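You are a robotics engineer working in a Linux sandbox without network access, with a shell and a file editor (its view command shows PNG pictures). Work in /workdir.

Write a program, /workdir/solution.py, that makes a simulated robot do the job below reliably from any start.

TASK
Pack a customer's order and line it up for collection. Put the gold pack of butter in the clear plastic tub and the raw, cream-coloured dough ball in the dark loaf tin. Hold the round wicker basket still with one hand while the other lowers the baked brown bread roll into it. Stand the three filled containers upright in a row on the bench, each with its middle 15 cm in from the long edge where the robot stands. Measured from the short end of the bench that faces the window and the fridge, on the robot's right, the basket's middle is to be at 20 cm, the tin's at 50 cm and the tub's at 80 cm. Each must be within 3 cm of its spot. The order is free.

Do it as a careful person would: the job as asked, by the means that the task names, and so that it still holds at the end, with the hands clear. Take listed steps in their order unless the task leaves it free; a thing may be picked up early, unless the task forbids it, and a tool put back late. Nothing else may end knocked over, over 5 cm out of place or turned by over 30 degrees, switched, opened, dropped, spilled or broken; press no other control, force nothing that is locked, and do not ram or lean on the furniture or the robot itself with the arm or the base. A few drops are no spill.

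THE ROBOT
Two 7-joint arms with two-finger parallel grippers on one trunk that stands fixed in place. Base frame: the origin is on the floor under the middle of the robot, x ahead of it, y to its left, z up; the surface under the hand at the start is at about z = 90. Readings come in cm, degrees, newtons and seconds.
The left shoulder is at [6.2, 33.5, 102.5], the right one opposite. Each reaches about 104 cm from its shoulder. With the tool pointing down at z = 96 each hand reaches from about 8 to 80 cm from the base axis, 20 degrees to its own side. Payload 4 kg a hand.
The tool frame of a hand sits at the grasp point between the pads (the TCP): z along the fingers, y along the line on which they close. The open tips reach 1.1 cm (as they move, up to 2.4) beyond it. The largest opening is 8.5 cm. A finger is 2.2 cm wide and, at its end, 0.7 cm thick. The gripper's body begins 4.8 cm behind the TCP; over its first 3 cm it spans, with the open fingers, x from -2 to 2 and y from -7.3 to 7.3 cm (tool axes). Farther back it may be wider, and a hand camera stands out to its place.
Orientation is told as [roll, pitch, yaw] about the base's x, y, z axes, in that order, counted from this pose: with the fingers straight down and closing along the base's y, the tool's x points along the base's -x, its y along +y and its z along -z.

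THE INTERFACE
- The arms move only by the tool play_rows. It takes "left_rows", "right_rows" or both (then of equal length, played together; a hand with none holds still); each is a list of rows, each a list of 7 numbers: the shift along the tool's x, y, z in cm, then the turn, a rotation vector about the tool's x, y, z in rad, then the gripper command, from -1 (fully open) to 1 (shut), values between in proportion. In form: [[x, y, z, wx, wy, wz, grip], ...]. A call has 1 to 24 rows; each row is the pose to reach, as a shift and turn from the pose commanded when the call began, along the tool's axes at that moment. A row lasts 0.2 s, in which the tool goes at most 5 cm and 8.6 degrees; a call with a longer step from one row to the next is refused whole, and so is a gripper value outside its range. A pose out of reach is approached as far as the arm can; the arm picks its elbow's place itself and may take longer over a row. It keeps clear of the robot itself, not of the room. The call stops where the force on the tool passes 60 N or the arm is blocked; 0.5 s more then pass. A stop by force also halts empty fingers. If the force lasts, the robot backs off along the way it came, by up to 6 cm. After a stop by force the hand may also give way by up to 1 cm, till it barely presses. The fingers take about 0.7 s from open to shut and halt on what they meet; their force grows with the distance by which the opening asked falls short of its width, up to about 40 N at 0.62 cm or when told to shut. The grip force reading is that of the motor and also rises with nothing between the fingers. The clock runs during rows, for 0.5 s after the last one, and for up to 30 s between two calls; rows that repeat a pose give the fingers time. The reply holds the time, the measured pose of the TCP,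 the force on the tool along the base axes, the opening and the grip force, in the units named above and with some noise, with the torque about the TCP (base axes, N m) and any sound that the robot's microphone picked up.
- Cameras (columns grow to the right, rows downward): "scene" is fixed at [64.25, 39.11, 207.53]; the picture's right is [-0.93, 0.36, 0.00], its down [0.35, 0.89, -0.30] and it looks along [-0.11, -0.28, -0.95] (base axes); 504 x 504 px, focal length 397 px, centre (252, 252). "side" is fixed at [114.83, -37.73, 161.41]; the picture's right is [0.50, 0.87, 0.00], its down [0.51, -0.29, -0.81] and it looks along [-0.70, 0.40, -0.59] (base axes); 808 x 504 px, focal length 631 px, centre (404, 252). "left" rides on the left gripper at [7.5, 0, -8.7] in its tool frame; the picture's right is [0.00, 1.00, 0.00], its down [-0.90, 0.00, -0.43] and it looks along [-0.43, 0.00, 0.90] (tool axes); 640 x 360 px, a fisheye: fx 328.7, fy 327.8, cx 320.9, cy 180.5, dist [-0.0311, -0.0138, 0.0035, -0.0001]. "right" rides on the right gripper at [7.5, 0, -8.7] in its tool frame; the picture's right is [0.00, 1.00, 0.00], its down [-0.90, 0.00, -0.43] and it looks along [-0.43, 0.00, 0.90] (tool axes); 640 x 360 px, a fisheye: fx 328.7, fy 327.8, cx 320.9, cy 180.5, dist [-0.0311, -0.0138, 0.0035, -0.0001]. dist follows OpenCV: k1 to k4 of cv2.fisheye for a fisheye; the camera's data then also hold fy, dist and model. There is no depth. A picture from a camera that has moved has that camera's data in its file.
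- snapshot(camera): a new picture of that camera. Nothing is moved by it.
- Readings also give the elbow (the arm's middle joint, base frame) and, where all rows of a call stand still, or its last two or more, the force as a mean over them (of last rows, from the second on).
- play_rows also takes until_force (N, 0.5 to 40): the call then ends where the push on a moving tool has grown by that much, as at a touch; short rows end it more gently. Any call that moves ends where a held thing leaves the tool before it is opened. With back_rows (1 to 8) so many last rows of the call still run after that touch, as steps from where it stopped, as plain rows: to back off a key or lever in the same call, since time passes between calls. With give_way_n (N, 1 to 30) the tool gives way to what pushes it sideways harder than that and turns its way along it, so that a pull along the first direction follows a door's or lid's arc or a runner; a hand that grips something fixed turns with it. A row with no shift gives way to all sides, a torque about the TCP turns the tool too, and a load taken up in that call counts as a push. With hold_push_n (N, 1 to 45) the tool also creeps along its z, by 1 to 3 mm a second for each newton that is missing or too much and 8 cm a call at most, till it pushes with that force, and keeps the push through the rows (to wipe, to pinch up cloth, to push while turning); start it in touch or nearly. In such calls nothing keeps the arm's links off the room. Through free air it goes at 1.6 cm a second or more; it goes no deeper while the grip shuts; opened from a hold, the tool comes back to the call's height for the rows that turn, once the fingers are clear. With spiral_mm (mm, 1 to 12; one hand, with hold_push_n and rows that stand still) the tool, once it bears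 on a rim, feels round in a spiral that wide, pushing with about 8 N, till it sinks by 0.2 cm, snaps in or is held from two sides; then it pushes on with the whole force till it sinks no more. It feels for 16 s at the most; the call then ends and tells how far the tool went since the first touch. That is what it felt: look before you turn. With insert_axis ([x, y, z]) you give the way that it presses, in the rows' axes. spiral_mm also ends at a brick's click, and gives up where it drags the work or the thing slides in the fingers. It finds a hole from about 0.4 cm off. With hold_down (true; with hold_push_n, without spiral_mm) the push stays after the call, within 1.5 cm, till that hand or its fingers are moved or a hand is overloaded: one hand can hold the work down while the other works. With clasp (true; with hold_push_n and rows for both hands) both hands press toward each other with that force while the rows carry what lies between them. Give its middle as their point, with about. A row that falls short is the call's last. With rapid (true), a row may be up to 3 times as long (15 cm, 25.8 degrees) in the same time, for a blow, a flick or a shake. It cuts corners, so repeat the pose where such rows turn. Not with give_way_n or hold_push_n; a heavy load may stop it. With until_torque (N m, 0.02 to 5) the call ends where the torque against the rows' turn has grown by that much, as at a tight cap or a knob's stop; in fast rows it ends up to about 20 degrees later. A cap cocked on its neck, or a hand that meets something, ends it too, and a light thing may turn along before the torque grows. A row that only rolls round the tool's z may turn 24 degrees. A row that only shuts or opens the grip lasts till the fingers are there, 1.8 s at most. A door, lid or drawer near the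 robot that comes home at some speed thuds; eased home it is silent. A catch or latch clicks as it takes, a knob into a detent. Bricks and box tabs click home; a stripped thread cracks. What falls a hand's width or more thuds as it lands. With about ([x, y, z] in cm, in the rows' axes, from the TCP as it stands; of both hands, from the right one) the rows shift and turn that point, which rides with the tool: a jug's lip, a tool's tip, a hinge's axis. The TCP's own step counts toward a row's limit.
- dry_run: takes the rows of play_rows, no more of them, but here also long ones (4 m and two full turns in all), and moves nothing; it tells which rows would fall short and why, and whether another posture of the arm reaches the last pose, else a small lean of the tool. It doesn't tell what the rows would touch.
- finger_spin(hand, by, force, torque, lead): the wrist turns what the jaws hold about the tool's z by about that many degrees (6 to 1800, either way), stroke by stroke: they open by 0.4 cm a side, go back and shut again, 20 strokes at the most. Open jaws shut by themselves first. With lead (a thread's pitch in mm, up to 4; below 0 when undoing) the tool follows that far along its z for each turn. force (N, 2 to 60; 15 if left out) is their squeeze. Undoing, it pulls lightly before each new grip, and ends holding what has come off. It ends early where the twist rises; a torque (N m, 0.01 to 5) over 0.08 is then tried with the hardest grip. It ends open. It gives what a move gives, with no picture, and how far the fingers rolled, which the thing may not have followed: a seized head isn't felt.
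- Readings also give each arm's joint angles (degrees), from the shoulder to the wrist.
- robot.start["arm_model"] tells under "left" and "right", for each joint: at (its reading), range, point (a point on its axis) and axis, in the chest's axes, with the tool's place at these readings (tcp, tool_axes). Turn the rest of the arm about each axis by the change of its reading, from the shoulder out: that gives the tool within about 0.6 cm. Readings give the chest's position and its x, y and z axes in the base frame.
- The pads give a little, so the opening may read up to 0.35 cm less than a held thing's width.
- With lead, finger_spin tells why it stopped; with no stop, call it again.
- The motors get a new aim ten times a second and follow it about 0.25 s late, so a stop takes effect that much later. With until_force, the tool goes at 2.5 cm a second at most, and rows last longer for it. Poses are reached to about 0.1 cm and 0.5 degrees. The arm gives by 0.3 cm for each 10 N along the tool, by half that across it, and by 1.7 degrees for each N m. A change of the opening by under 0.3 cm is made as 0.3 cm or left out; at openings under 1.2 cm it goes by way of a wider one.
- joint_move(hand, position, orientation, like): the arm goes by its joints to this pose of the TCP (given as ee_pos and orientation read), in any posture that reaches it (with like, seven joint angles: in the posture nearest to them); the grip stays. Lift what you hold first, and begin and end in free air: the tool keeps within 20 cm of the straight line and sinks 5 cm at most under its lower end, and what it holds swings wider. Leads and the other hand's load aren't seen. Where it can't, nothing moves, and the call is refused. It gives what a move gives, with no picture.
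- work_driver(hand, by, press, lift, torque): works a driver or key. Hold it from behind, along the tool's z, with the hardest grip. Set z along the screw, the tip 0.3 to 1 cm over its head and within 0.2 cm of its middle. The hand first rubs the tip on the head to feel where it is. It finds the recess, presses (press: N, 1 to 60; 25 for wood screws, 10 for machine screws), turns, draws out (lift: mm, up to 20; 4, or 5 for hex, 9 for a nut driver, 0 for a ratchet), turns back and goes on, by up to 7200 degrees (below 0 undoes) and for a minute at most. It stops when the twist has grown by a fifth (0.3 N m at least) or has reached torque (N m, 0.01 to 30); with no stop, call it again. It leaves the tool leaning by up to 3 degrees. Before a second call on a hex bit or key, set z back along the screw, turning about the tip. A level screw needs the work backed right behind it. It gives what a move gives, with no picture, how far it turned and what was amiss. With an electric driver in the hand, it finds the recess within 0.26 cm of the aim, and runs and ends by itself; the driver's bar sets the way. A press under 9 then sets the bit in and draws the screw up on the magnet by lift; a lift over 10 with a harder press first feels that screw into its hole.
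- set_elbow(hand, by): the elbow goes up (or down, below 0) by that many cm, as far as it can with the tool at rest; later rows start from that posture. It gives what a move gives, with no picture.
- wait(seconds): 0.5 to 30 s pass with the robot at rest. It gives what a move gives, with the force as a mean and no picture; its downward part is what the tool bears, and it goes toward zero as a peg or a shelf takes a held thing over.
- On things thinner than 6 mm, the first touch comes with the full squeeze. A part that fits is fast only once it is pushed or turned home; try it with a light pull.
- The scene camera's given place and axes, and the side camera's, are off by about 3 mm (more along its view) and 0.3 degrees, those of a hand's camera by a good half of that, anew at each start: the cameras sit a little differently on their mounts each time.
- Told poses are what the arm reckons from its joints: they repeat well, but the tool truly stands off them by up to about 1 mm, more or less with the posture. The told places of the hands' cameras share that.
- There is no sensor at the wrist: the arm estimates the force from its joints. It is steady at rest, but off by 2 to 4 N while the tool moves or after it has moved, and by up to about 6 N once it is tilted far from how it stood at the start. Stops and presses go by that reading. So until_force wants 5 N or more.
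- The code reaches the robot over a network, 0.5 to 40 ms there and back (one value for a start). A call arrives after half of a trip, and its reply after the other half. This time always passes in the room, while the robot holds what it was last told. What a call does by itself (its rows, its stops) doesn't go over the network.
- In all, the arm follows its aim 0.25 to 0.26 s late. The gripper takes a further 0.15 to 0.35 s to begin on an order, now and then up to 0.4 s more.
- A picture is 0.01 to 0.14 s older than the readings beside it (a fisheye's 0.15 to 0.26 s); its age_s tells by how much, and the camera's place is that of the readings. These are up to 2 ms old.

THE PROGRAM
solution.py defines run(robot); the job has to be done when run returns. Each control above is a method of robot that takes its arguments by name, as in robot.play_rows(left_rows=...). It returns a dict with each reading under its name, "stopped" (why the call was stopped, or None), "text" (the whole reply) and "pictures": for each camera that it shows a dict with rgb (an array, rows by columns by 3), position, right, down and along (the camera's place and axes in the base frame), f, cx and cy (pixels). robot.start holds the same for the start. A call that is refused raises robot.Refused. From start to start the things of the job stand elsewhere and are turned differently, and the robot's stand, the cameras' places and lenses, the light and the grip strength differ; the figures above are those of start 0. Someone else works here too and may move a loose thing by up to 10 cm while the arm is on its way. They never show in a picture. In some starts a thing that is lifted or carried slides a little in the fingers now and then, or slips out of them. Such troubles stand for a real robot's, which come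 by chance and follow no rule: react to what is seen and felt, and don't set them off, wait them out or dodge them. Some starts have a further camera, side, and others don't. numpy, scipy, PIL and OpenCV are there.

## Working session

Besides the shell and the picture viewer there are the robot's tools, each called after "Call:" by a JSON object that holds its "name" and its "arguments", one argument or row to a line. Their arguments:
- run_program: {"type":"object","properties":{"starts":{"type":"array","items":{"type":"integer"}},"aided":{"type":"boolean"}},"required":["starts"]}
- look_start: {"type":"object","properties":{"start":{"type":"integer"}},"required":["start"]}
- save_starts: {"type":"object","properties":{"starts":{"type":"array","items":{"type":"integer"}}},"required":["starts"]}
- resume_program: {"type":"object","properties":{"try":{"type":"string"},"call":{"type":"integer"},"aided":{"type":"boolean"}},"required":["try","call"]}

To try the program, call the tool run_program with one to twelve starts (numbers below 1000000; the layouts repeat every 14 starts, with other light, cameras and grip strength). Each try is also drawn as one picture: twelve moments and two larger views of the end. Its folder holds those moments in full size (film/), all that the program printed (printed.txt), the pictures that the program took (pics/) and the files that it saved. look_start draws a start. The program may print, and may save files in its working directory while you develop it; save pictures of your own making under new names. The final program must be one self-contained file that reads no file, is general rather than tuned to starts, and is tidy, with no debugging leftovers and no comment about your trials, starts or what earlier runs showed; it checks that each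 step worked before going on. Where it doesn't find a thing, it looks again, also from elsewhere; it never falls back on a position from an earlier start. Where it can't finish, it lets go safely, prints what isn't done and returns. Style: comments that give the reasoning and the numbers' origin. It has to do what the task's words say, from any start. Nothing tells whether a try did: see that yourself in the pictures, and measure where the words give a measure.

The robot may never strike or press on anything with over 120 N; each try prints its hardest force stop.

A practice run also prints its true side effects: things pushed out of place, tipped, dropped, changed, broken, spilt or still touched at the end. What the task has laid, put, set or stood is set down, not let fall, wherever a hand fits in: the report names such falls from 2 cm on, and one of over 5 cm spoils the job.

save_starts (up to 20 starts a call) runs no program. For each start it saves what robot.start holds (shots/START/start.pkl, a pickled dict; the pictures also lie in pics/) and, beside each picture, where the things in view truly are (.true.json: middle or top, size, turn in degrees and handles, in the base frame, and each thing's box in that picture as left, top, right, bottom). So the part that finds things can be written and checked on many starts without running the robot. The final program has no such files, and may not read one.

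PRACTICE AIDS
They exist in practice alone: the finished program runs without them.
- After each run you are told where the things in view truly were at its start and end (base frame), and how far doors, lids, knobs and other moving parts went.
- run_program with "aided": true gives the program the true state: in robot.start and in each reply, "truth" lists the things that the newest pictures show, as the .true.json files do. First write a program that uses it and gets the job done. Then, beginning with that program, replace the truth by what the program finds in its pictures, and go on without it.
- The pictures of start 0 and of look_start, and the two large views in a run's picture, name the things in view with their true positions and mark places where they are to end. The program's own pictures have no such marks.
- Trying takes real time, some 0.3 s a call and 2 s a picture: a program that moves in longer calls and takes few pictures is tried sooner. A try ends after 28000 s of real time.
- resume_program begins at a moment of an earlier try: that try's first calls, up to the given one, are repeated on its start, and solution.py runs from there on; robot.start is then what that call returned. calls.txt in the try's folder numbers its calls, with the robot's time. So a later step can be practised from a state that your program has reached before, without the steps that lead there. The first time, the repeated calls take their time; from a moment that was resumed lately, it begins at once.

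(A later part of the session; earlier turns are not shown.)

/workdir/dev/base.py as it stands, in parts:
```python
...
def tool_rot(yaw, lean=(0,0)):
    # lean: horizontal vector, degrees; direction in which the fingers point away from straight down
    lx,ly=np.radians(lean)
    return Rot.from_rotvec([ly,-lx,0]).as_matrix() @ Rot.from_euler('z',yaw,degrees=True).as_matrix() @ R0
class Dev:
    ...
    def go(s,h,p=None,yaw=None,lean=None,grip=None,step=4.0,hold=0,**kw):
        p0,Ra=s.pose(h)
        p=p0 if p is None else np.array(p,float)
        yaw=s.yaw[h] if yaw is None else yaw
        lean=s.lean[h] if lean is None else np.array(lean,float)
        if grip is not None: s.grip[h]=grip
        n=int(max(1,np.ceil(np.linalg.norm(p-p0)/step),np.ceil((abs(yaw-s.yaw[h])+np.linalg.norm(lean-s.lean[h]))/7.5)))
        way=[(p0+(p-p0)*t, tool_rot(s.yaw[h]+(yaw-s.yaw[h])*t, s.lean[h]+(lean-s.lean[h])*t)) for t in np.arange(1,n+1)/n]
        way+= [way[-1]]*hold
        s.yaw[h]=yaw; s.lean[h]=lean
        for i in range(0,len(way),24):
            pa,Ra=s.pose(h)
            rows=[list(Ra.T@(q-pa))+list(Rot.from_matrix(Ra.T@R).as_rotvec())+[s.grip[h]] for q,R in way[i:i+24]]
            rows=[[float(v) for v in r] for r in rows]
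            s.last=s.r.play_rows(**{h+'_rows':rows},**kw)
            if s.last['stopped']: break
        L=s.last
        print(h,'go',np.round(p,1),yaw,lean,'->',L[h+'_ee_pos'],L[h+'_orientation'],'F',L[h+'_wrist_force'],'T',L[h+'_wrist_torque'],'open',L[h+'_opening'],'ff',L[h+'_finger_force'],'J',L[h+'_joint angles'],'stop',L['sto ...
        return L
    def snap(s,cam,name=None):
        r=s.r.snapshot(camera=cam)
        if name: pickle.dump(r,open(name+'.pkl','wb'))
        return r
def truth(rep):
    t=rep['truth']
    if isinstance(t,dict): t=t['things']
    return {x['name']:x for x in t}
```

```bash
cd /workdir; sed -e 's/ J \[[^]]*\]//' -e "s/'name': //" runs/003_start0/printed.txt | cut -c1-220 | head -34
python3 -c "
import cv2,glob,numpy as np
fs=[f for f in sorted(glob.glob('runs/003_start0/pics/*.png')) if ('right' in f) and '000' not in f]
print(len(fs))
ims=[cv2.imread(fs[i]) for i in (0,1,3,6,7,10)]
cv2.imwrite('/tmp/a.png',np.vstack([np.hstack(ims[0:2]),np.hstack(ims[2:4]),np.hstack(ims[4:6])]))
"
```

```text
right go [ 39.7 -31.1 102. ] -20 [0. 0.] -> [39.71, -31.13, 101.95] [0.1, 0.1, -19.7] F [-2.1, -1.7, -0.9] T [0.36, -0.23, -0.05] open 8.52 ff 0.1 stop None t 1.9 []
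right go [ 39.7 -31.1  96. ] -20 [0. 0.] -> [39.76, -31.08, 96.02] [0.0, 0.1, -20.2] F [1.7, -0.8, 1.5] T [0.28, 0.11, 0.12] open 8.52 ff 0.1 stop None t 4.0 []
right go [ 39.7 -31.1  94. ] -20 [0. 0.] -> [39.65, -31.1, 94.0] [0.0, 0.1, -20.2] F [1.3, -0.1, 1.6] T [0.25, 0.27, 0.2] open 8.52 ff 0.1 stop None t 5.5 []
right go [ 39.7 -31.1  93. ] -20 [0. 0.] -> [39.68, -31.12, 93.04] [0.0, -0.3, -19.9] F [-1.1, -0.5, 0.0] T [0.3, -0.06, 0.39] open 8.52 ff 0.5 stop None t 6.8 []
right go [ 39.7 -31.1  92.5] -20 [0. 0.] -> [39.74, -31.15, 92.53] [0.0, 0.2, -19.9] F [0.1, -1.6, 0.3] T [0.24, 0.15, 0.33] open 8.52 ff 0.7 stop None t 7.9 []
right go [ 39.7 -31.1  92. ] -20 [0. 0.] -> [39.68, -31.01, 92.02] [-0.1, -0.4, -19.8] F [-0.6, -1.3, 0.9] T [0.06, 0.05, 0.19] open 8.52 ff 0.0 stop None t 9.1 []
right go [ 39.7 -31.1  91.6] -20 [0. 0.] -> [39.7, -31.11, 91.58] [-0.1, 0.1, -20.3] F [-1.4, -0.6, 1.5] T [0.11, -0.02, 0.18] open 8.52 ff 0.2 stop None t 10.2 []
    {'bread roll', 'centre': [39.7, -31.1, 92.3], 'corners': [[41.4, -35.2, 91.7], [43.9, -29.4, 91.7], [38.1, -27.1, 91.3], [35.6, -32.9, 91.6]], 'top_z': 95.4}
right go [ 39.7 -31.1  91.6] -20 [0. 0.] -> [39.74, -31.13, 91.55] [-0.1, 0.1, -19.9] F [-1.5, -0.7, 1.0] T [0.1, 0.04, 0.18] open 8.04 ff 0.7 stop None t 11.7 []
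right go [ 39.7 -31.1  91.6] -20 [0. 0.] -> [39.73, -31.14, 91.57] [0.4, 0.1, -19.9] F [-1.1, -0.4, 1.0] T [0.12, 0.07, 0.11] open 7.89 ff 0.3 stop None t 13.2 []
right go [ 39.7 -31.1  91.6] -20 [0. 0.] -> [39.73, -31.14, 91.6] [-0.1, 0.2, -19.9] F [-0.9, -0.5, 2.0] T [0.09, 0.06, 0.09] open 7.51 ff 1.1 stop None t 14.7 []
right go [ 39.7 -31.1  91.6] -20 [0. 0.] -> [39.72, -31.13, 91.56] [-0.1, -0.4, -20.4] F [-0.8, -0.4, 1.8] T [0.03, 0.03, 0.15] open 7.28 ff 1.3 stop None t 16.2 []
    {'bread roll', 'centre': [39.7, -31.1, 92.2], 'corners': [[41.4, -35.1, 91.6], [43.9, -29.4, 91.6], [37.4, -27.4, 91.4], [35.5, -32.9, 91.5]], 'top_z': 95.4}
right go [ 39.7 -31.1  93.6] -20 [0. 0.] -> [39.7, -31.09, 93.57] [-0.1, 0.1, -19.9] F [0.5, 0.0, 0.2] T [0.01, 0.19, 0.09] open 7.24 ff 1.1 stop None t 17.8 []
    {'bread roll', 'centre': [39.7, -31.0, 93.9], 'corners': [[41.4, -35.1, 93.3], [43.9, -29.3, 93.3], [37.4, -27.3, 93.1], [35.6, -32.8, 93.1]], 'top_z': 97.0}
right go [ 39.7 -31.1 100. ] -20 [0. 0.] -> [39.71, -31.11, 99.99] [0.0, 0.0, -19.9] F [0.0, -1.1, -0.9] T [0.16, 0.16, 0.01] open 7.24 ff 0.7 stop None t 19.5 []
    {'bread roll', 'centre': [39.7, -31.1, 100.2], 'corners': [[41.4, -35.1, 99.6], [43.9, -29.4, 99.7], [37.4, -27.4, 99.5], [35.6, -32.9, 99.5]], 'top_z': 103.3}
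    {'bread roll', 'centre': [39.7, -31.1, 100.1], 'corners': [[41.4, -35.1, 99.6], [43.9, -29.4, 99.6], [37.4, -27.4, 99.4], [35.6, -32.9, 99.4]], 'top_z': 103.2}
right go [ 39.7 -31.1  91.8] -20 [0. 0.] -> [39.64, -31.12, 91.89] [0.0, 0.0, -19.9] F [0.9, -1.1, 1.3] T [0.35, 0.14, 0.14] open 7.24 ff 1.4 stop None t 32.8 []
right go [ 39.6 -31.1  91.9] -20 [0. 0.] -> [39.66, -31.1, 91.79] [0.0, 0.0, -19.9] F [1.4, -1.3, -0.7] T [0.42, 0.16, 0.16] open 8.52 ff 0.1 stop None t 34.3 []
    {'bread roll', 'centre': [39.7, -31.1, 92.3], 'corners': [[41.3, -35.2, 91.8], [43.9, -29.4, 91.7], [38.1, -27.0, 91.2], [35.5, -32.8, 91.6]], 'top_z': 95.4}
right go [ 39.7 -31.1 108. ] -20 [0. 0.] -> [39.72, -31.14, 108.08] [0.0, -0.1, -20.2] F [0.8, -1.0, 1.0] T [0.23, 0.34, -0.28] open 8.52 ff 0.1 stop None t 37.0 []
    {'bread roll', 'centre': [39.7, -31.0, 92.3], 'corners': [[41.3, -35.2, 91.8], [43.9, -29.4, 91.7], [38.1, -27.0, 91.2], [35.5, -32.8, 91.6]], 'top_z': 95.4}
right go [ 73.2  -7.9 108. ] -5 [12.  3.] -> [72.41, -8.47, 107.88] [4.1, -11.5, -5.6] F [1.5, -2.2, -2.0] T [0.24, 0.17, 0.12] open 8.52 ff 0.0 stop None t 40.3 []
right go [73.2 -7.9 96. ] -5 [12.  3.] -> [73.18, -7.83, 96.0] [4.1, -11.4, -5.6] F [0.9, -0.4, -0.8] T [0.2, 0.18, -0.04] open 8.52 ff 0.1 stop None t 42.3 []
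right go [73.2 -7.9 94. ] -5 [12.  3.] -> [73.21, -7.88, 93.98] [4.0, -11.9, -5.6] F [0.6, -1.3, -0.9] T [0.36, 0.0, 0.03] open 8.52 ff 0.1 stop None t 43.8 []
right go [73.2 -7.9 93. ] -5 [12.  3.] -> [73.16, -7.98, 93.05] [4.4, -12.0, -5.2] F [2.1, -2.5, -0.5] T [0.45, 0.19, 0.13] open 8.52 ff 0.5 stop None t 44.9 []
right go [73.2 -7.9 92.5] -5 [12.  3.] -> [73.24, -7.89, 92.52] [4.0, -11.5, -5.6] F [1.5, -2.0, -1.0] T [0.26, 0.1, 0.01] open 8.52 ff 0.2 stop None t 46.0 []
right go [73.2 -7.9 92. ] -5 [12.  3.] -> [73.13, -7.92, 91.93] [4.0, -11.4, -5.1] F [0.9, -1.2, -1.0] T [0.18, 0.19, 0.11] open 8.52 ff 0.3 stop None t 47.1 []
right go [73.2 -7.9 91.7] -5 [12.  3.] -> [73.31, -7.88, 91.78] [4.2, -11.9, -5.6] F [0.0, -0.9, -0.4] T [0.24, 0.09, -0.02] open 8.52 ff 0.1 stop None t 48.2 []
    {'dough ball', 'centre': [73.2, -7.9, 92.1], 'corners': [[76.3, -11.6, 91.6], [76.5, -5.4, 91.6], [70.6, -4.2, 91.4], [70.0, -10.7, 91.5]], 'top_z': 94.8}
right go [73.3 -7.9 91.8] -5 [12.  3.] -> [73.3, -7.91, 91.81] [4.1, -11.9, -5.6] F [0.4, -3.0, 0.7] T [0.3, 0.16, -0.02] open 8.25 ff 0.7 stop None t 49.8 []
right go [73.3 -7.9 91.8] -5 [12.  3.] -> [73.3, -7.9, 91.83] [4.0, -11.4, -5.1] F [0.3, -3.0, 1.0] T [0.21, 0.1, 0.06] open 7.84 ff 2.8 stop None t 51.3 []
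right go [73.3 -7.9 91.8] -5 [12.  3.] -> [73.31, -7.93, 91.88] [4.1, -11.6, -5.7] F [-0.1, -2.1, 2.1] T [-0.01, 0.08, 0.08] open 7.6 ff 3.0 stop None t 52.8 []
14
```

View /tmp/a.png

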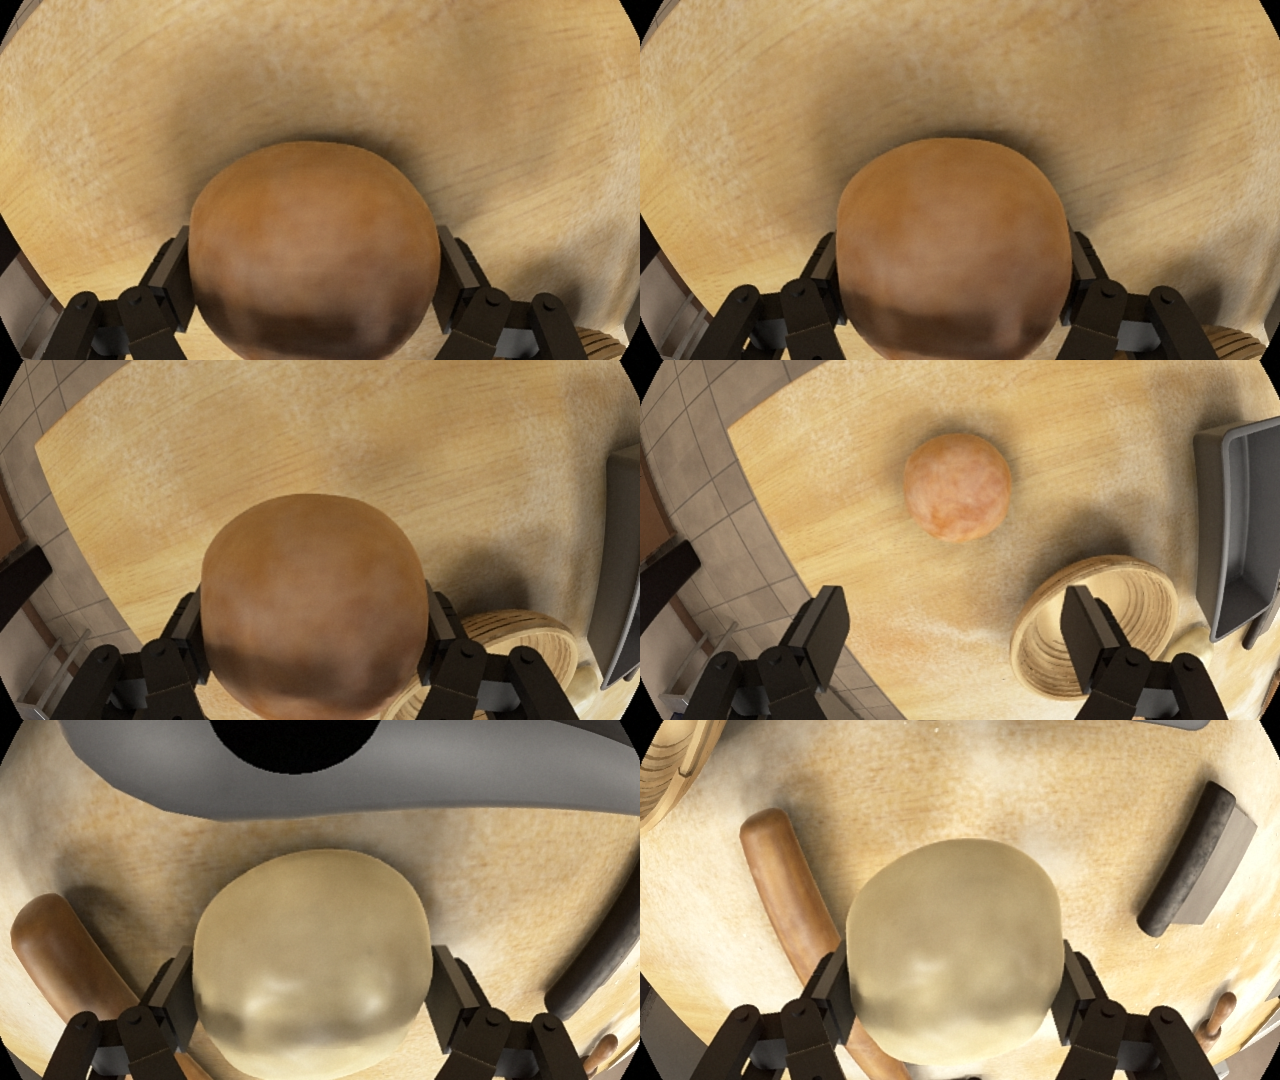

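```bash
cd /workdir && cat > dev/e3.py <<'EOF'
def g(w): return 1-2*w/8.5
def tr(d,n,cam='right'):
    t=truth(d.snap(cam)).get(n); print('   ',t)
def run(robot):
    d=Dev(robot)
    T=truth(robot.start)
    c=lambda n: np.array(T[n]['centre'])
    # look at the left hand from the right one
    d.go('left',[40,22,108],yaw=10)
    d.go('right',[38,-8,106],yaw=-90,lean=(0,0))
    d.go('right',[40,-2,112],yaw=-90,lean=(0,0))
    d.go('right',[40,-6,112],yaw=-180,lean=(0,0))
    d.go('right',[40,-2,108],yaw=-270,lean=(0,55))
    d.snap('right','h0'); pickle.dump(d.last,open('s0.pkl','wb'))
    d.go('left',yaw=0); d.snap('right','h1'); pickle.dump(d.last,open('s1.pkl','wb'))
    d.go('left',yaw=90); d.snap('right','h2'); pickle.dump(d.last,open('s2.pkl','wb'))
    d.go('left',yaw=90,grip=1,hold=5); d.snap('right','h3'); pickle.dump(d.last,open('s3.pkl','wb'))
    d.go('left',yaw=90,grip=g(3),hold=5); d.snap('right','h4'); pickle.dump(d.last,open('s4.pkl','wb'))
EOF
cat dev/base.py dev/e3.py > solution.py
cat > dev/cam.py <<'EOF'
import numpy as np, cv2, json, glob, pickle
def load(png):
    d=json.load(open(png[:-4]+'.json')); d['rgb']=cv2.imread(png)[:,:,::-1].copy(); return d
def project(c,P):
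    P=np.asarray(P,float); q=(P-np.array(c['position']))@np.array([c['right'],c['down'],c['along']]).T
    if c.get('model')=='fisheye':
        r=np.hypot(q[...,0],q[...,1]); t=np.arctan2(r,q[...,2]); k=c['dist']; t2=t*t
        s=t*(1+t2*(k[0]+t2*(k[1]+t2*(k[2]+t2*k[3]))))/np.maximum(r,1e-9)
        return np.stack([c['cx']+c['f']*s*q[...,0],c['cy']+c['fy']*s*q[...,1]],-1)
    return np.stack([c['cx']+c['f']*q[...,0]/q[...,2],c['cy']+c['f']*q[...,1]/q[...,2]],-1)
def plane(c,o,u,v,ur,vr,s):
    U,V=np.meshgrid(np.arange(*ur,s),np.arange(*vr,s))
    P=np.array(o)+U[...,None]*np.array(u)+V[...,None]*np.array(v)
    m=project(c,P).astype(np.float32)
    return cv2.remap(c['rgb'],m[...,0],m[...,1],cv2.INTER_CUBIC)
def grid(im,ur,vr,s,step=2):
    im=im.copy(); o=im.copy()
    for a in np.arange(np.ceil(ur[0]/step)*step,ur[1],step):
        x=int(round((a-ur[0])/s)); cv2.line(o,(x,0),(x,9999),(0,0,255) if a else (255,0,0),1); cv2.putText(im,'%g'%a,(x+2,10),0,.35,(0,255,0))
    for a in np.arange(np.ceil(vr[0]/step)*step,vr[1],step):
        y=int(round((a-vr[0])/s)); cv2.line(o,(0,y),(9999,y),(0,0,255) if a else (255,0,0),1); cv2.putText(im,'%g'%a,(0,y-2),0,.35,(0,255,0))
    return cv2.addWeighted(im,.75,o,.25,0)
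def save(p,im): cv2.imwrite(p,im[:,:,::-1])
EOF
cat > dev/v1.py <<'EOF'
import sys; sys.path.insert(0,'dev')
from cam import *
R='runs/002_start0/pics/'
out=[]
for f,c,z in [('004_right',(57,-23),96.3),('004_right',(57,-23),90.6),('009_right',(52.5,-2.7),97),('009_right',(52.5,-2.7),90.4),('013_left',(63.3,31.8),100),('013_left',(63.3,31.8),90.3)]:
    im=plane(load(R+f+'.png'),(*c,z),(0,1,0),(1,0,0),(-11,11),(-13.5,13.5),.05)
    if 'left' in f:
        im=np.clip((im.astype(float)-im.mean((0,1)))*3+140,0,255).astype(np.uint8)
    out.append(grid(im,(-11,11),(-13.5,13.5),.05))
save('/tmp/a.png',np.vstack([np.hstack(out[::2]),np.hstack(out[1::2])]))
EOF
python3 dev/v1.py
```

```text
(no output)
```

View /tmp/a.png

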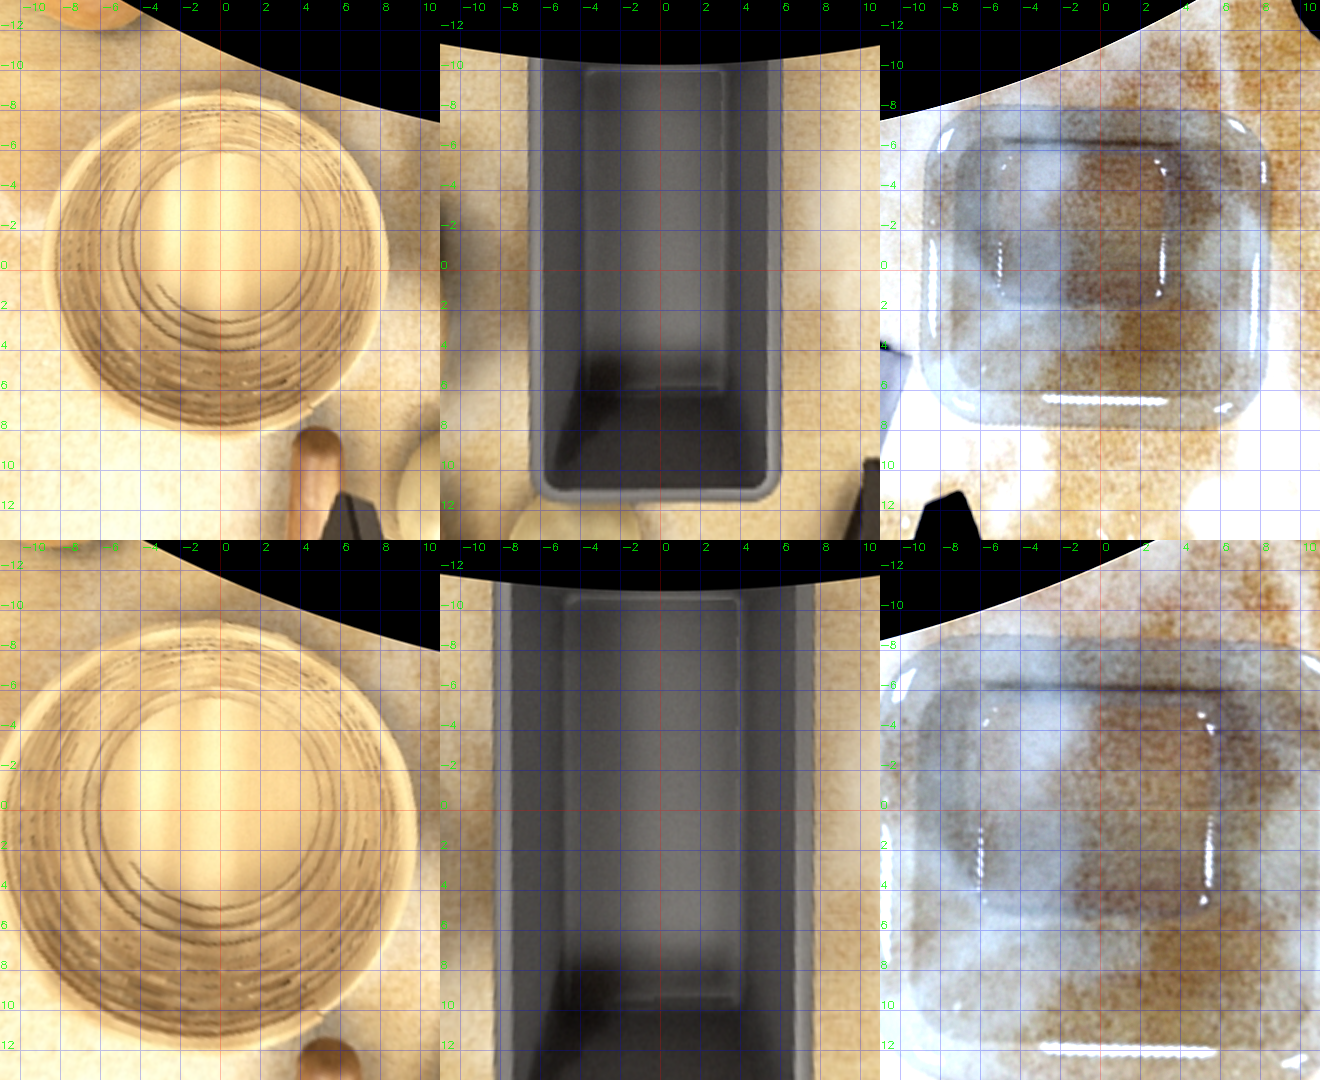

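Call:
{"name": "run_program", "arguments": {
  "starts": [0],
  "aided": true
}}

```text
start 0: the program ran to its end; ended at 20 s after 14 calls; force stops 0; side effects: none; picture: runs/004_start0/film.png
truly, at the start (base frame, cm): butter pack middle [47.1, 59.6, 92.0], turned 167.0 degrees; dough tub middle [63.3, 31.8, 95.0], turned -91.0 degrees; bench top top [91.0, 53.0, 90.0], turned 180.0 degrees; dough ball middle [73.2, -7.9, 92.1]; loaf tin middle [52.5, -2.7, 93.5], turned 180.0 degrees; proving basket middle [57.0, -23.0, 93.2], turned 180.0 degrees; bread roll middle [39.7, -31.1, 92.3]
truly, at the end (base frame, cm): butter pack middle [47.1, 59.6, 92.0], turned 167.0 degrees; dough tub middle [63.3, 31.8, 95.0], turned -91.0 degrees; bench top top [91.0, 53.0, 90.0], turned 180.0 degrees; dough ball middle [73.2, -7.9, 92.1]; loaf tin middle [52.5, -2.7, 93.5], turned 180.0 degrees; proving basket middle [57.0, -23.0, 93.2], turned 180.0 degrees; bread roll middle [39.7, -31.1, 92.3]; bowl scraper middle [45.0, 49.7, 90.2], turned 180.0 degrees; dough scraper middle [76.4, 13.1, 90.8], turned 161.0 degrees
left go [ 40.  22. 108.] 10 [0. 0.] -> [39.98, 22.09, 107.98] [0.0, 0.2, 10.1] F [-1.1, -0.4, -0.4] T [-0.07, -0.12, 0.04] open 8.52 ff 0.0 J [17.1, 6.6, -0.6, 93.2, 0.0, 80.4, 152.3] stop None t 1.4 []
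right go [ 38.  -8. 106.] -90 [0. 0.] -> [37.95, -8.04, 105.97] [-0.2, 0.1, -90.2] F [1.1, -0.2, -0.6] T [0.18, 0.02, 0.14] open 8.52 ff 0.1 J [39.7, 13.5, 2.6, 88.4, -0.8, 78.3, 52.8] stop None t 4.4 []
right go [ 40.  -2. 112.] -90 [0. 0.] -> [39.97, -1.94, 111.94] [0.3, -0.1, -89.6] F [-0.1, -1.7, -1.0] T [0.26, -0.19, 0.16] open 8.52 ff 0.0 J [43.2, 20.2, 1.2, 68.1, -0.2, 91.5, 48.3] stop None t 5.5 []
right go [ 40.  -6. 112.] -180 [0. 0.] -> [40.05, -6.01, 112.11] [-0.2, -0.3, 179.7] F [0.2, -0.4, -0.4] T [-0.02, 0.25, 0.06] open 8.52 ff 0.1 J [50.8, 16.7, 18.5, 73.4, -5.5, 90.9, -33.4] stop None t 8.5 []
right go [ 40.  -2. 108.] -270 [ 0. 55.] -> [40.01, -2.06, 107.97] [-0.7, -54.7, 90.7] F [1.7, 0.7, -1.6] T [0.18, -0.13, 0.3] open 8.52 ff 0.1 J [34.3, 12.2, 29.9, 113.7, -67.3, 70.5, -61.0] stop None t 13.0 []
left go [ 40.   22.1 108. ] 0 [0. 0.] -> [39.96, 22.05, 107.99] [0.0, 0.0, -0.1] F [0.0, 2.1, 0.6] T [-0.34, 0.03, 0.0] open 8.52 ff 0.0 J [16.3, 6.5, -1.6, 93.3, 0.2, 80.2, 162.1] stop None t 14.0 []
left go [ 40.  22. 108.] 90 [0. 0.] -> [40.01, 22.08, 108.0] [0.1, -0.2, 90.0] F [-0.9, 1.3, -0.6] T [-0.22, -0.07, 0.0] open 8.52 ff 0.1 J [21.1, 6.5, 3.9, 93.2, -0.3, 80.4, 72.7] stop None t 16.9 []
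left go [ 40.   22.1 108. ] 90 [0. 0.] -> [39.97, 22.01, 107.99] [-0.1, 0.3, 90.0] F [0.1, 1.3, -0.7] T [-0.24, 0.21, 0.03] open 0.0 ff 31.9 J [20.9, 6.2, 3.9, 93.6, -0.7, 80.0, 73.1] stop None t 18.6 []
left go [ 40.  22. 108.] 90 [0. 0.] -> [39.97, 22.01, 107.99] [-0.1, 0.3, 90.0] F [0.2, 1.3, -0.7] T [-0.23, 0.22, 0.03] open 2.99 ff 0.1 J [20.9, 6.2, 3.9, 93.6, -0.7, 80.0, 73.1] stop None t 20.4 []
```

```bash
cd /workdir; cat > dev/v2.py <<'EOF'
import sys; sys.path.insert(0,'dev')
from cam import *
R='runs/004_start0/'
out=[]
for n in ('h1','h2','h3'):
    c=pickle.load(open(R+n+'.pkl','rb'))['pictures']['right']
    c['rgb']=(255*(c['rgb']/255.)**.55).astype(np.uint8)
    im=plane(c,(40,22,108),(1,0,0),(0,0,-1),(-14,10),(-24,5),.05)
    out.append(grid(im,(-14,10),(-24,5),.05))
save('/tmp/a.png',np.hstack(out))
print(c['position'])
EOF
python3 dev/v2.py
```

```text
[ 40.   -13.42 106.88]
```

View /tmp/a.png

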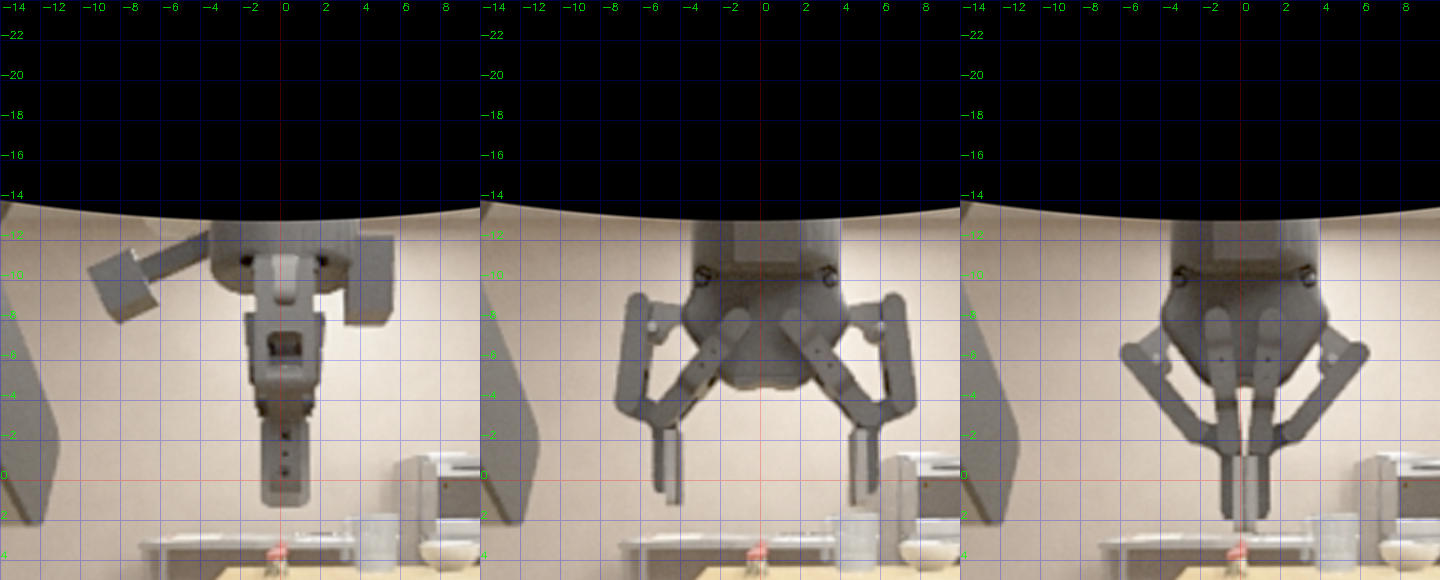

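```bash
cd /workdir && python3 - <<'EOF'
s=open('dev/base.py').read()
s=s.replace("""print(h,'go',np.round(p,1),yaw,lean,'->',L[h+'_ee_pos'],L[h+'_orientation'],'F',L[h+'_wrist_force'],'T',L[h+'_wrist_torque'],'open',L[h+'_opening'],'ff',L[h+'_finger_force'],'J',L[h+'_joint angles'],'stop',L['stopped'],'t',L['time'],list(L.get('pictures',{})))""",
"""print(h[0],L[h+'_ee_pos'],'err %.1f'%np.linalg.norm(p-L[h+'_ee_pos']),'F',L[h+'_wrist_force'],'o',L[h+'_opening'],'ff',L[h+'_finger_force'],L['stopped'] or '',L.get('sound',''))""")
s+='''
def g(w): return 1-2*w/8.5
def tr(d,n,cam='right'):
    t=truth(d.snap(cam)).get(n)
    print('   ',n,t and {k:t[k] for k in ('centre','yaw','tilt','foot_top_z','top_z') if k in t}, t and 'corners' in t and [round(float(np.linalg.norm(np.subtract(t['corners'][i],t['corners'][i+2]))),1) for i in (0,1)])
    return t
'''
open('dev/base.py','w').write(s)
EOF
cat > dev/e4.py <<'EOF'
def run(robot):
    d=Dev(robot)
    T=truth(robot.start)
    c=lambda n: np.array(T[n]['centre'])
    def pinch(h,n,off,z,yaw,lean,move):
        p=c(n)+[off[0],off[1],0]; p[2]=z
        ax=tool_rot(yaw,lean)[:,2]
        d.go(h,[p[0],p[1],112],yaw=yaw,lean=lean,grip=g(4))
        d.go(h,p-6*ax); d.go(h,p,step=2,hold=1); tr(d,n,h)
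        d.go(h,grip=g(1.5),hold=3); tr(d,n,h)
        d.go(h,grip=1,hold=5); tr(d,n,h)
        d.go(h,p+[0,0,3],step=1,hold=2); tr(d,n,h); d.snap('side')
        d.go(h,p+[move[0],move[1],3],step=2,hold=2); robot.wait(seconds=3); tr(d,n,h)
        d.go(h,p+[move[0],move[1],0],step=1,hold=2); tr(d,n,h)
        d.go(h,grip=g(4),hold=4); t=tr(d,n,h); T[n]=t
        d.go(h,p+[move[0],move[1],0]-6*ax); d.go(h,[p[0]+move[0],p[1]+move[1],112]); tr(d,n,h)
    d.go('left',[35,40,118],yaw=20)
    pinch('right','loaf tin',(0,5.6),96.6,0,(0,-12),(-12.5,1.7))
    pinch('right','proving basket',(0,-7.8),95.9,-20,(0,20),(0,-6)) if 0 else None
    pinch('right','proving basket',(-7.8,0),95.9,-90,(20,0),(0,-6))
    pinch('left','dough tub',(-7.2,0),99.3,90,(8,0),(-23.3,-2.8))
    # butter in the tub, long side along the tub's long side
    p=c('butter pack'); h='left'
    d.go(h,[p[0],p[1],106],yaw=167,lean=(0,0),grip=-1); d.go(h,[p[0],p[1],93.8]); d.go(h,grip=g(5.8),hold=4); tr(d,'butter pack',h)
    d.go(h,[p[0],p[1],106]); q=c('dough tub')
    d.go(h,[q[0],q[1],106],yaw=T['dough tub']['yaw']%180); tr(d,'butter pack',h)
    for z in (99,97,96,95,94.5,94.2): d.go(h,[q[0],q[1],z],step=2,hold=2); tr(d,'butter pack',h); tr(d,'dough tub',h)
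    d.go(h,grip=g(7),hold=4); tr(d,'butter pack',h); tr(d,'dough tub',h)
    d.go(h,[q[0],q[1],112],step=2); tr(d,'butter pack',h); tr(d,'dough tub',h)
    d.go(h,[35,45,118])
    # dough in the tin
    p=c('dough ball'); h='right'
    d.go(h,[p[0],p[1],104],yaw=-5,lean=(14,4),grip=-1); d.go(h,[p[0],p[1],92.0],step=2); tr(d,'dough ball')
    d.go(h,grip=g(6.0),hold=4); tr(d,'dough ball')
    d.go(h,[p[0],p[1],100.5],step=2); tr(d,'dough ball')
    robot.wait(seconds=10); tr(d,'dough ball')
    q=c('loaf tin'); d.go(h,[q[0],q[1],100.5],yaw=-90,lean=(0,0)); tr(d,'dough ball')
    for z in (96,94,93,92.6): d.go(h,[q[0],q[1],z],step=2,hold=2); tr(d,'dough ball'); tr(d,'loaf tin')
    d.go(h,grip=-1,hold=4); tr(d,'dough ball'); d.go(h,[q[0],q[1],110],step=2); tr(d,'dough ball'); tr(d,'loaf tin')
EOF
cat dev/base.py dev/e4.py > solution.py
```

```text
(no output)
```

Call:
{"name": "run_program", "arguments": {
  "starts": [0],
  "aided": true
}}

```text
start 0: the program ran to its end; ended at 126 s after 124 calls; force stops 1, the hardest at 62 N; side effects: butter is still touched; dough tub is still touched; picture: runs/005_start0/film.png
truly, at the start (base frame, cm): butter pack middle [47.1, 59.6, 92.0], turned 167.0 degrees; dough tub middle [63.3, 31.8, 95.0], turned -91.0 degrees; bench top top [91.0, 53.0, 90.0], turned 180.0 degrees; dough ball middle [73.2, -7.9, 92.1]; loaf tin middle [52.5, -2.7, 93.5], turned 180.0 degrees; proving basket middle [57.0, -23.0, 93.2], turned 180.0 degrees; bread roll middle [39.7, -31.1, 92.3]
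truly, at the end (base frame, cm): butter pack middle [34.9, 44.9, 116.3], turned 91.0 degrees; dough tub middle [34.9, 45.0, 117.6], turned -90.0 degrees; bench top top [91.0, 53.0, 90.0], turned 180.0 degrees; dough ball middle [40.1, -1.2, 92.8]; loaf tin middle [40.0, -1.4, 93.5], turned 180.0 degrees; proving basket middle [57.7, -29.1, 93.2], turned 180.0 degrees; bread roll middle [39.7, -31.1, 92.3]; bowl scraper middle [45.0, 49.7, 90.2], turned 180.0 degrees; dough scraper middle [76.4, 13.1, 90.8], turned 161.0 degrees
truly, parts that move: kitchen scale tare button slides from 0 (shut) to 2 (open) mm: -0 at the start, -0 to -0 on the way, -0 at the end
{'centre': [40.1, 29.2, 95.0], 'yaw': -90.0, 'tilt': 0, 'foot_top_z': [90.0, 100.0]} False
l [40.22, 29.23, 111.77] err 0.3 F [-0.2, 2.2, -7.2] o 6.21 ff 0.1  
    butter pack {'centre': [40.2, 29.2, 110.0], 'yaw': 90.0, 'tilt': 0, 'foot_top_z': [108.0, 112.0]} False
    dough tub {'centre': [40.1, 29.3, 111.3], 'yaw': -90.0, 'tilt': 2, 'foot_top_z': [106.1, 116.5]} False
l [34.99, 44.95, 118.06] err 0.1 F [2.1, -0.1, -6.1] o 6.21 ff 0.0  
r [73.18, -7.94, 103.94] err 0.1 F [1.5, -1.5, -0.2] o 8.52 ff 0.0  
r [73.19, -7.94, 92.02] err 0.0 F [0.8, 0.8, 1.0] o 8.52 ff 0.1  
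    dough ball {'centre': [73.2, -7.9, 92.1], 'top_z': 94.8} [9.3, 8.5]
r [73.26, -7.81, 92.42] err 0.4 F [1.8, -1.2, 3.2] o 6.12 ff 5.6  
    dough ball {'centre': [73.4, -7.7, 92.2], 'top_z': 95.1} [9.9, 9.1]
r [73.19, -7.99, 100.15] err 0.4 F [1.3, -0.1, -3.7] o 6.04 ff 1.8  
    dough ball {'centre': [73.3, -7.8, 99.6], 'top_z': 102.5} [9.8, 9.2]
    dough ball {'centre': [73.3, -7.8, 99.3], 'top_z': 102.1} [9.8, 9.1]
r [40.02, -1.35, 100.43] err 0.1 F [-0.8, 0.2, -3.1] o 6.04 ff 1.5  
    dough ball {'centre': [40.2, -1.2, 99.5], 'top_z': 102.5} [9.8, 9.3]
r [40.03, -1.34, 96.04] err 0.1 F [1.1, -0.4, -2.3] o 6.04 ff 0.8  
    dough ball {'centre': [40.2, -1.2, 95.1], 'top_z': 98.1} [9.8, 9.2]
    loaf tin {'centre': [40.0, -1.4, 93.5], 'yaw': 180.0, 'tilt': 0, 'foot_top_z': [90.0, 97.0]} False
r [39.97, -1.37, 94.09] err 0.1 F [-0.1, -0.3, -0.7] o 6.04 ff 1.8  
    dough ball {'centre': [40.1, -1.3, 93.3], 'top_z': 96.4} [9.2, 9.9]
    loaf tin {'centre': [40.0, -1.4, 93.5], 'yaw': 180.0, 'tilt': 0, 'foot_top_z': [90.0, 97.0]} False
r [40.06, -1.34, 93.21] err 0.2 F [0.6, 0.0, 3.9] o 6.09 ff 3.3  
    dough ball {'centre': [40.2, -1.3, 92.9], 'top_z': 95.8} [9.8, 9.3]
    loaf tin {'centre': [40.0, -1.4, 93.5], 'yaw': 180.0, 'tilt': 0, 'foot_top_z': [90.0, 97.0]} False
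r [40.0, -1.33, 92.8] err 0.2 F [0.3, -0.9, 8.0] o 6.12 ff 4.7  
    dough ball {'centre': [40.2, -1.3, 92.7], 'top_z': 95.7} [10.0, 9.3]
    loaf tin {'centre': [40.0, -1.4, 93.5], 'yaw': 180.0, 'tilt': 0, 'foot_top_z': [90.0, 97.0]} False
r [39.97, -1.49, 92.32] err 0.5 F [-0.5, -0.5, -0.1] o 8.52 ff 0.1  
    dough ball {'centre': [40.1, -1.2, 92.8], 'top_z': 95.6} [9.9, 8.8]
r [40.0, -1.29, 110.0] err 0.1 F [-0.4, -2.6, -0.1] o 8.52 ff 0.1  
    dough ball {'centre': [40.1, -1.2, 92.8], 'top_z': 95.6} [9.9, 8.8]
    loaf tin {'centre': [40.0, -1.4, 93.5], 'yaw': 180.0, 'tilt': 0, 'foot_top_z': [90.0, 97.0]} False
```

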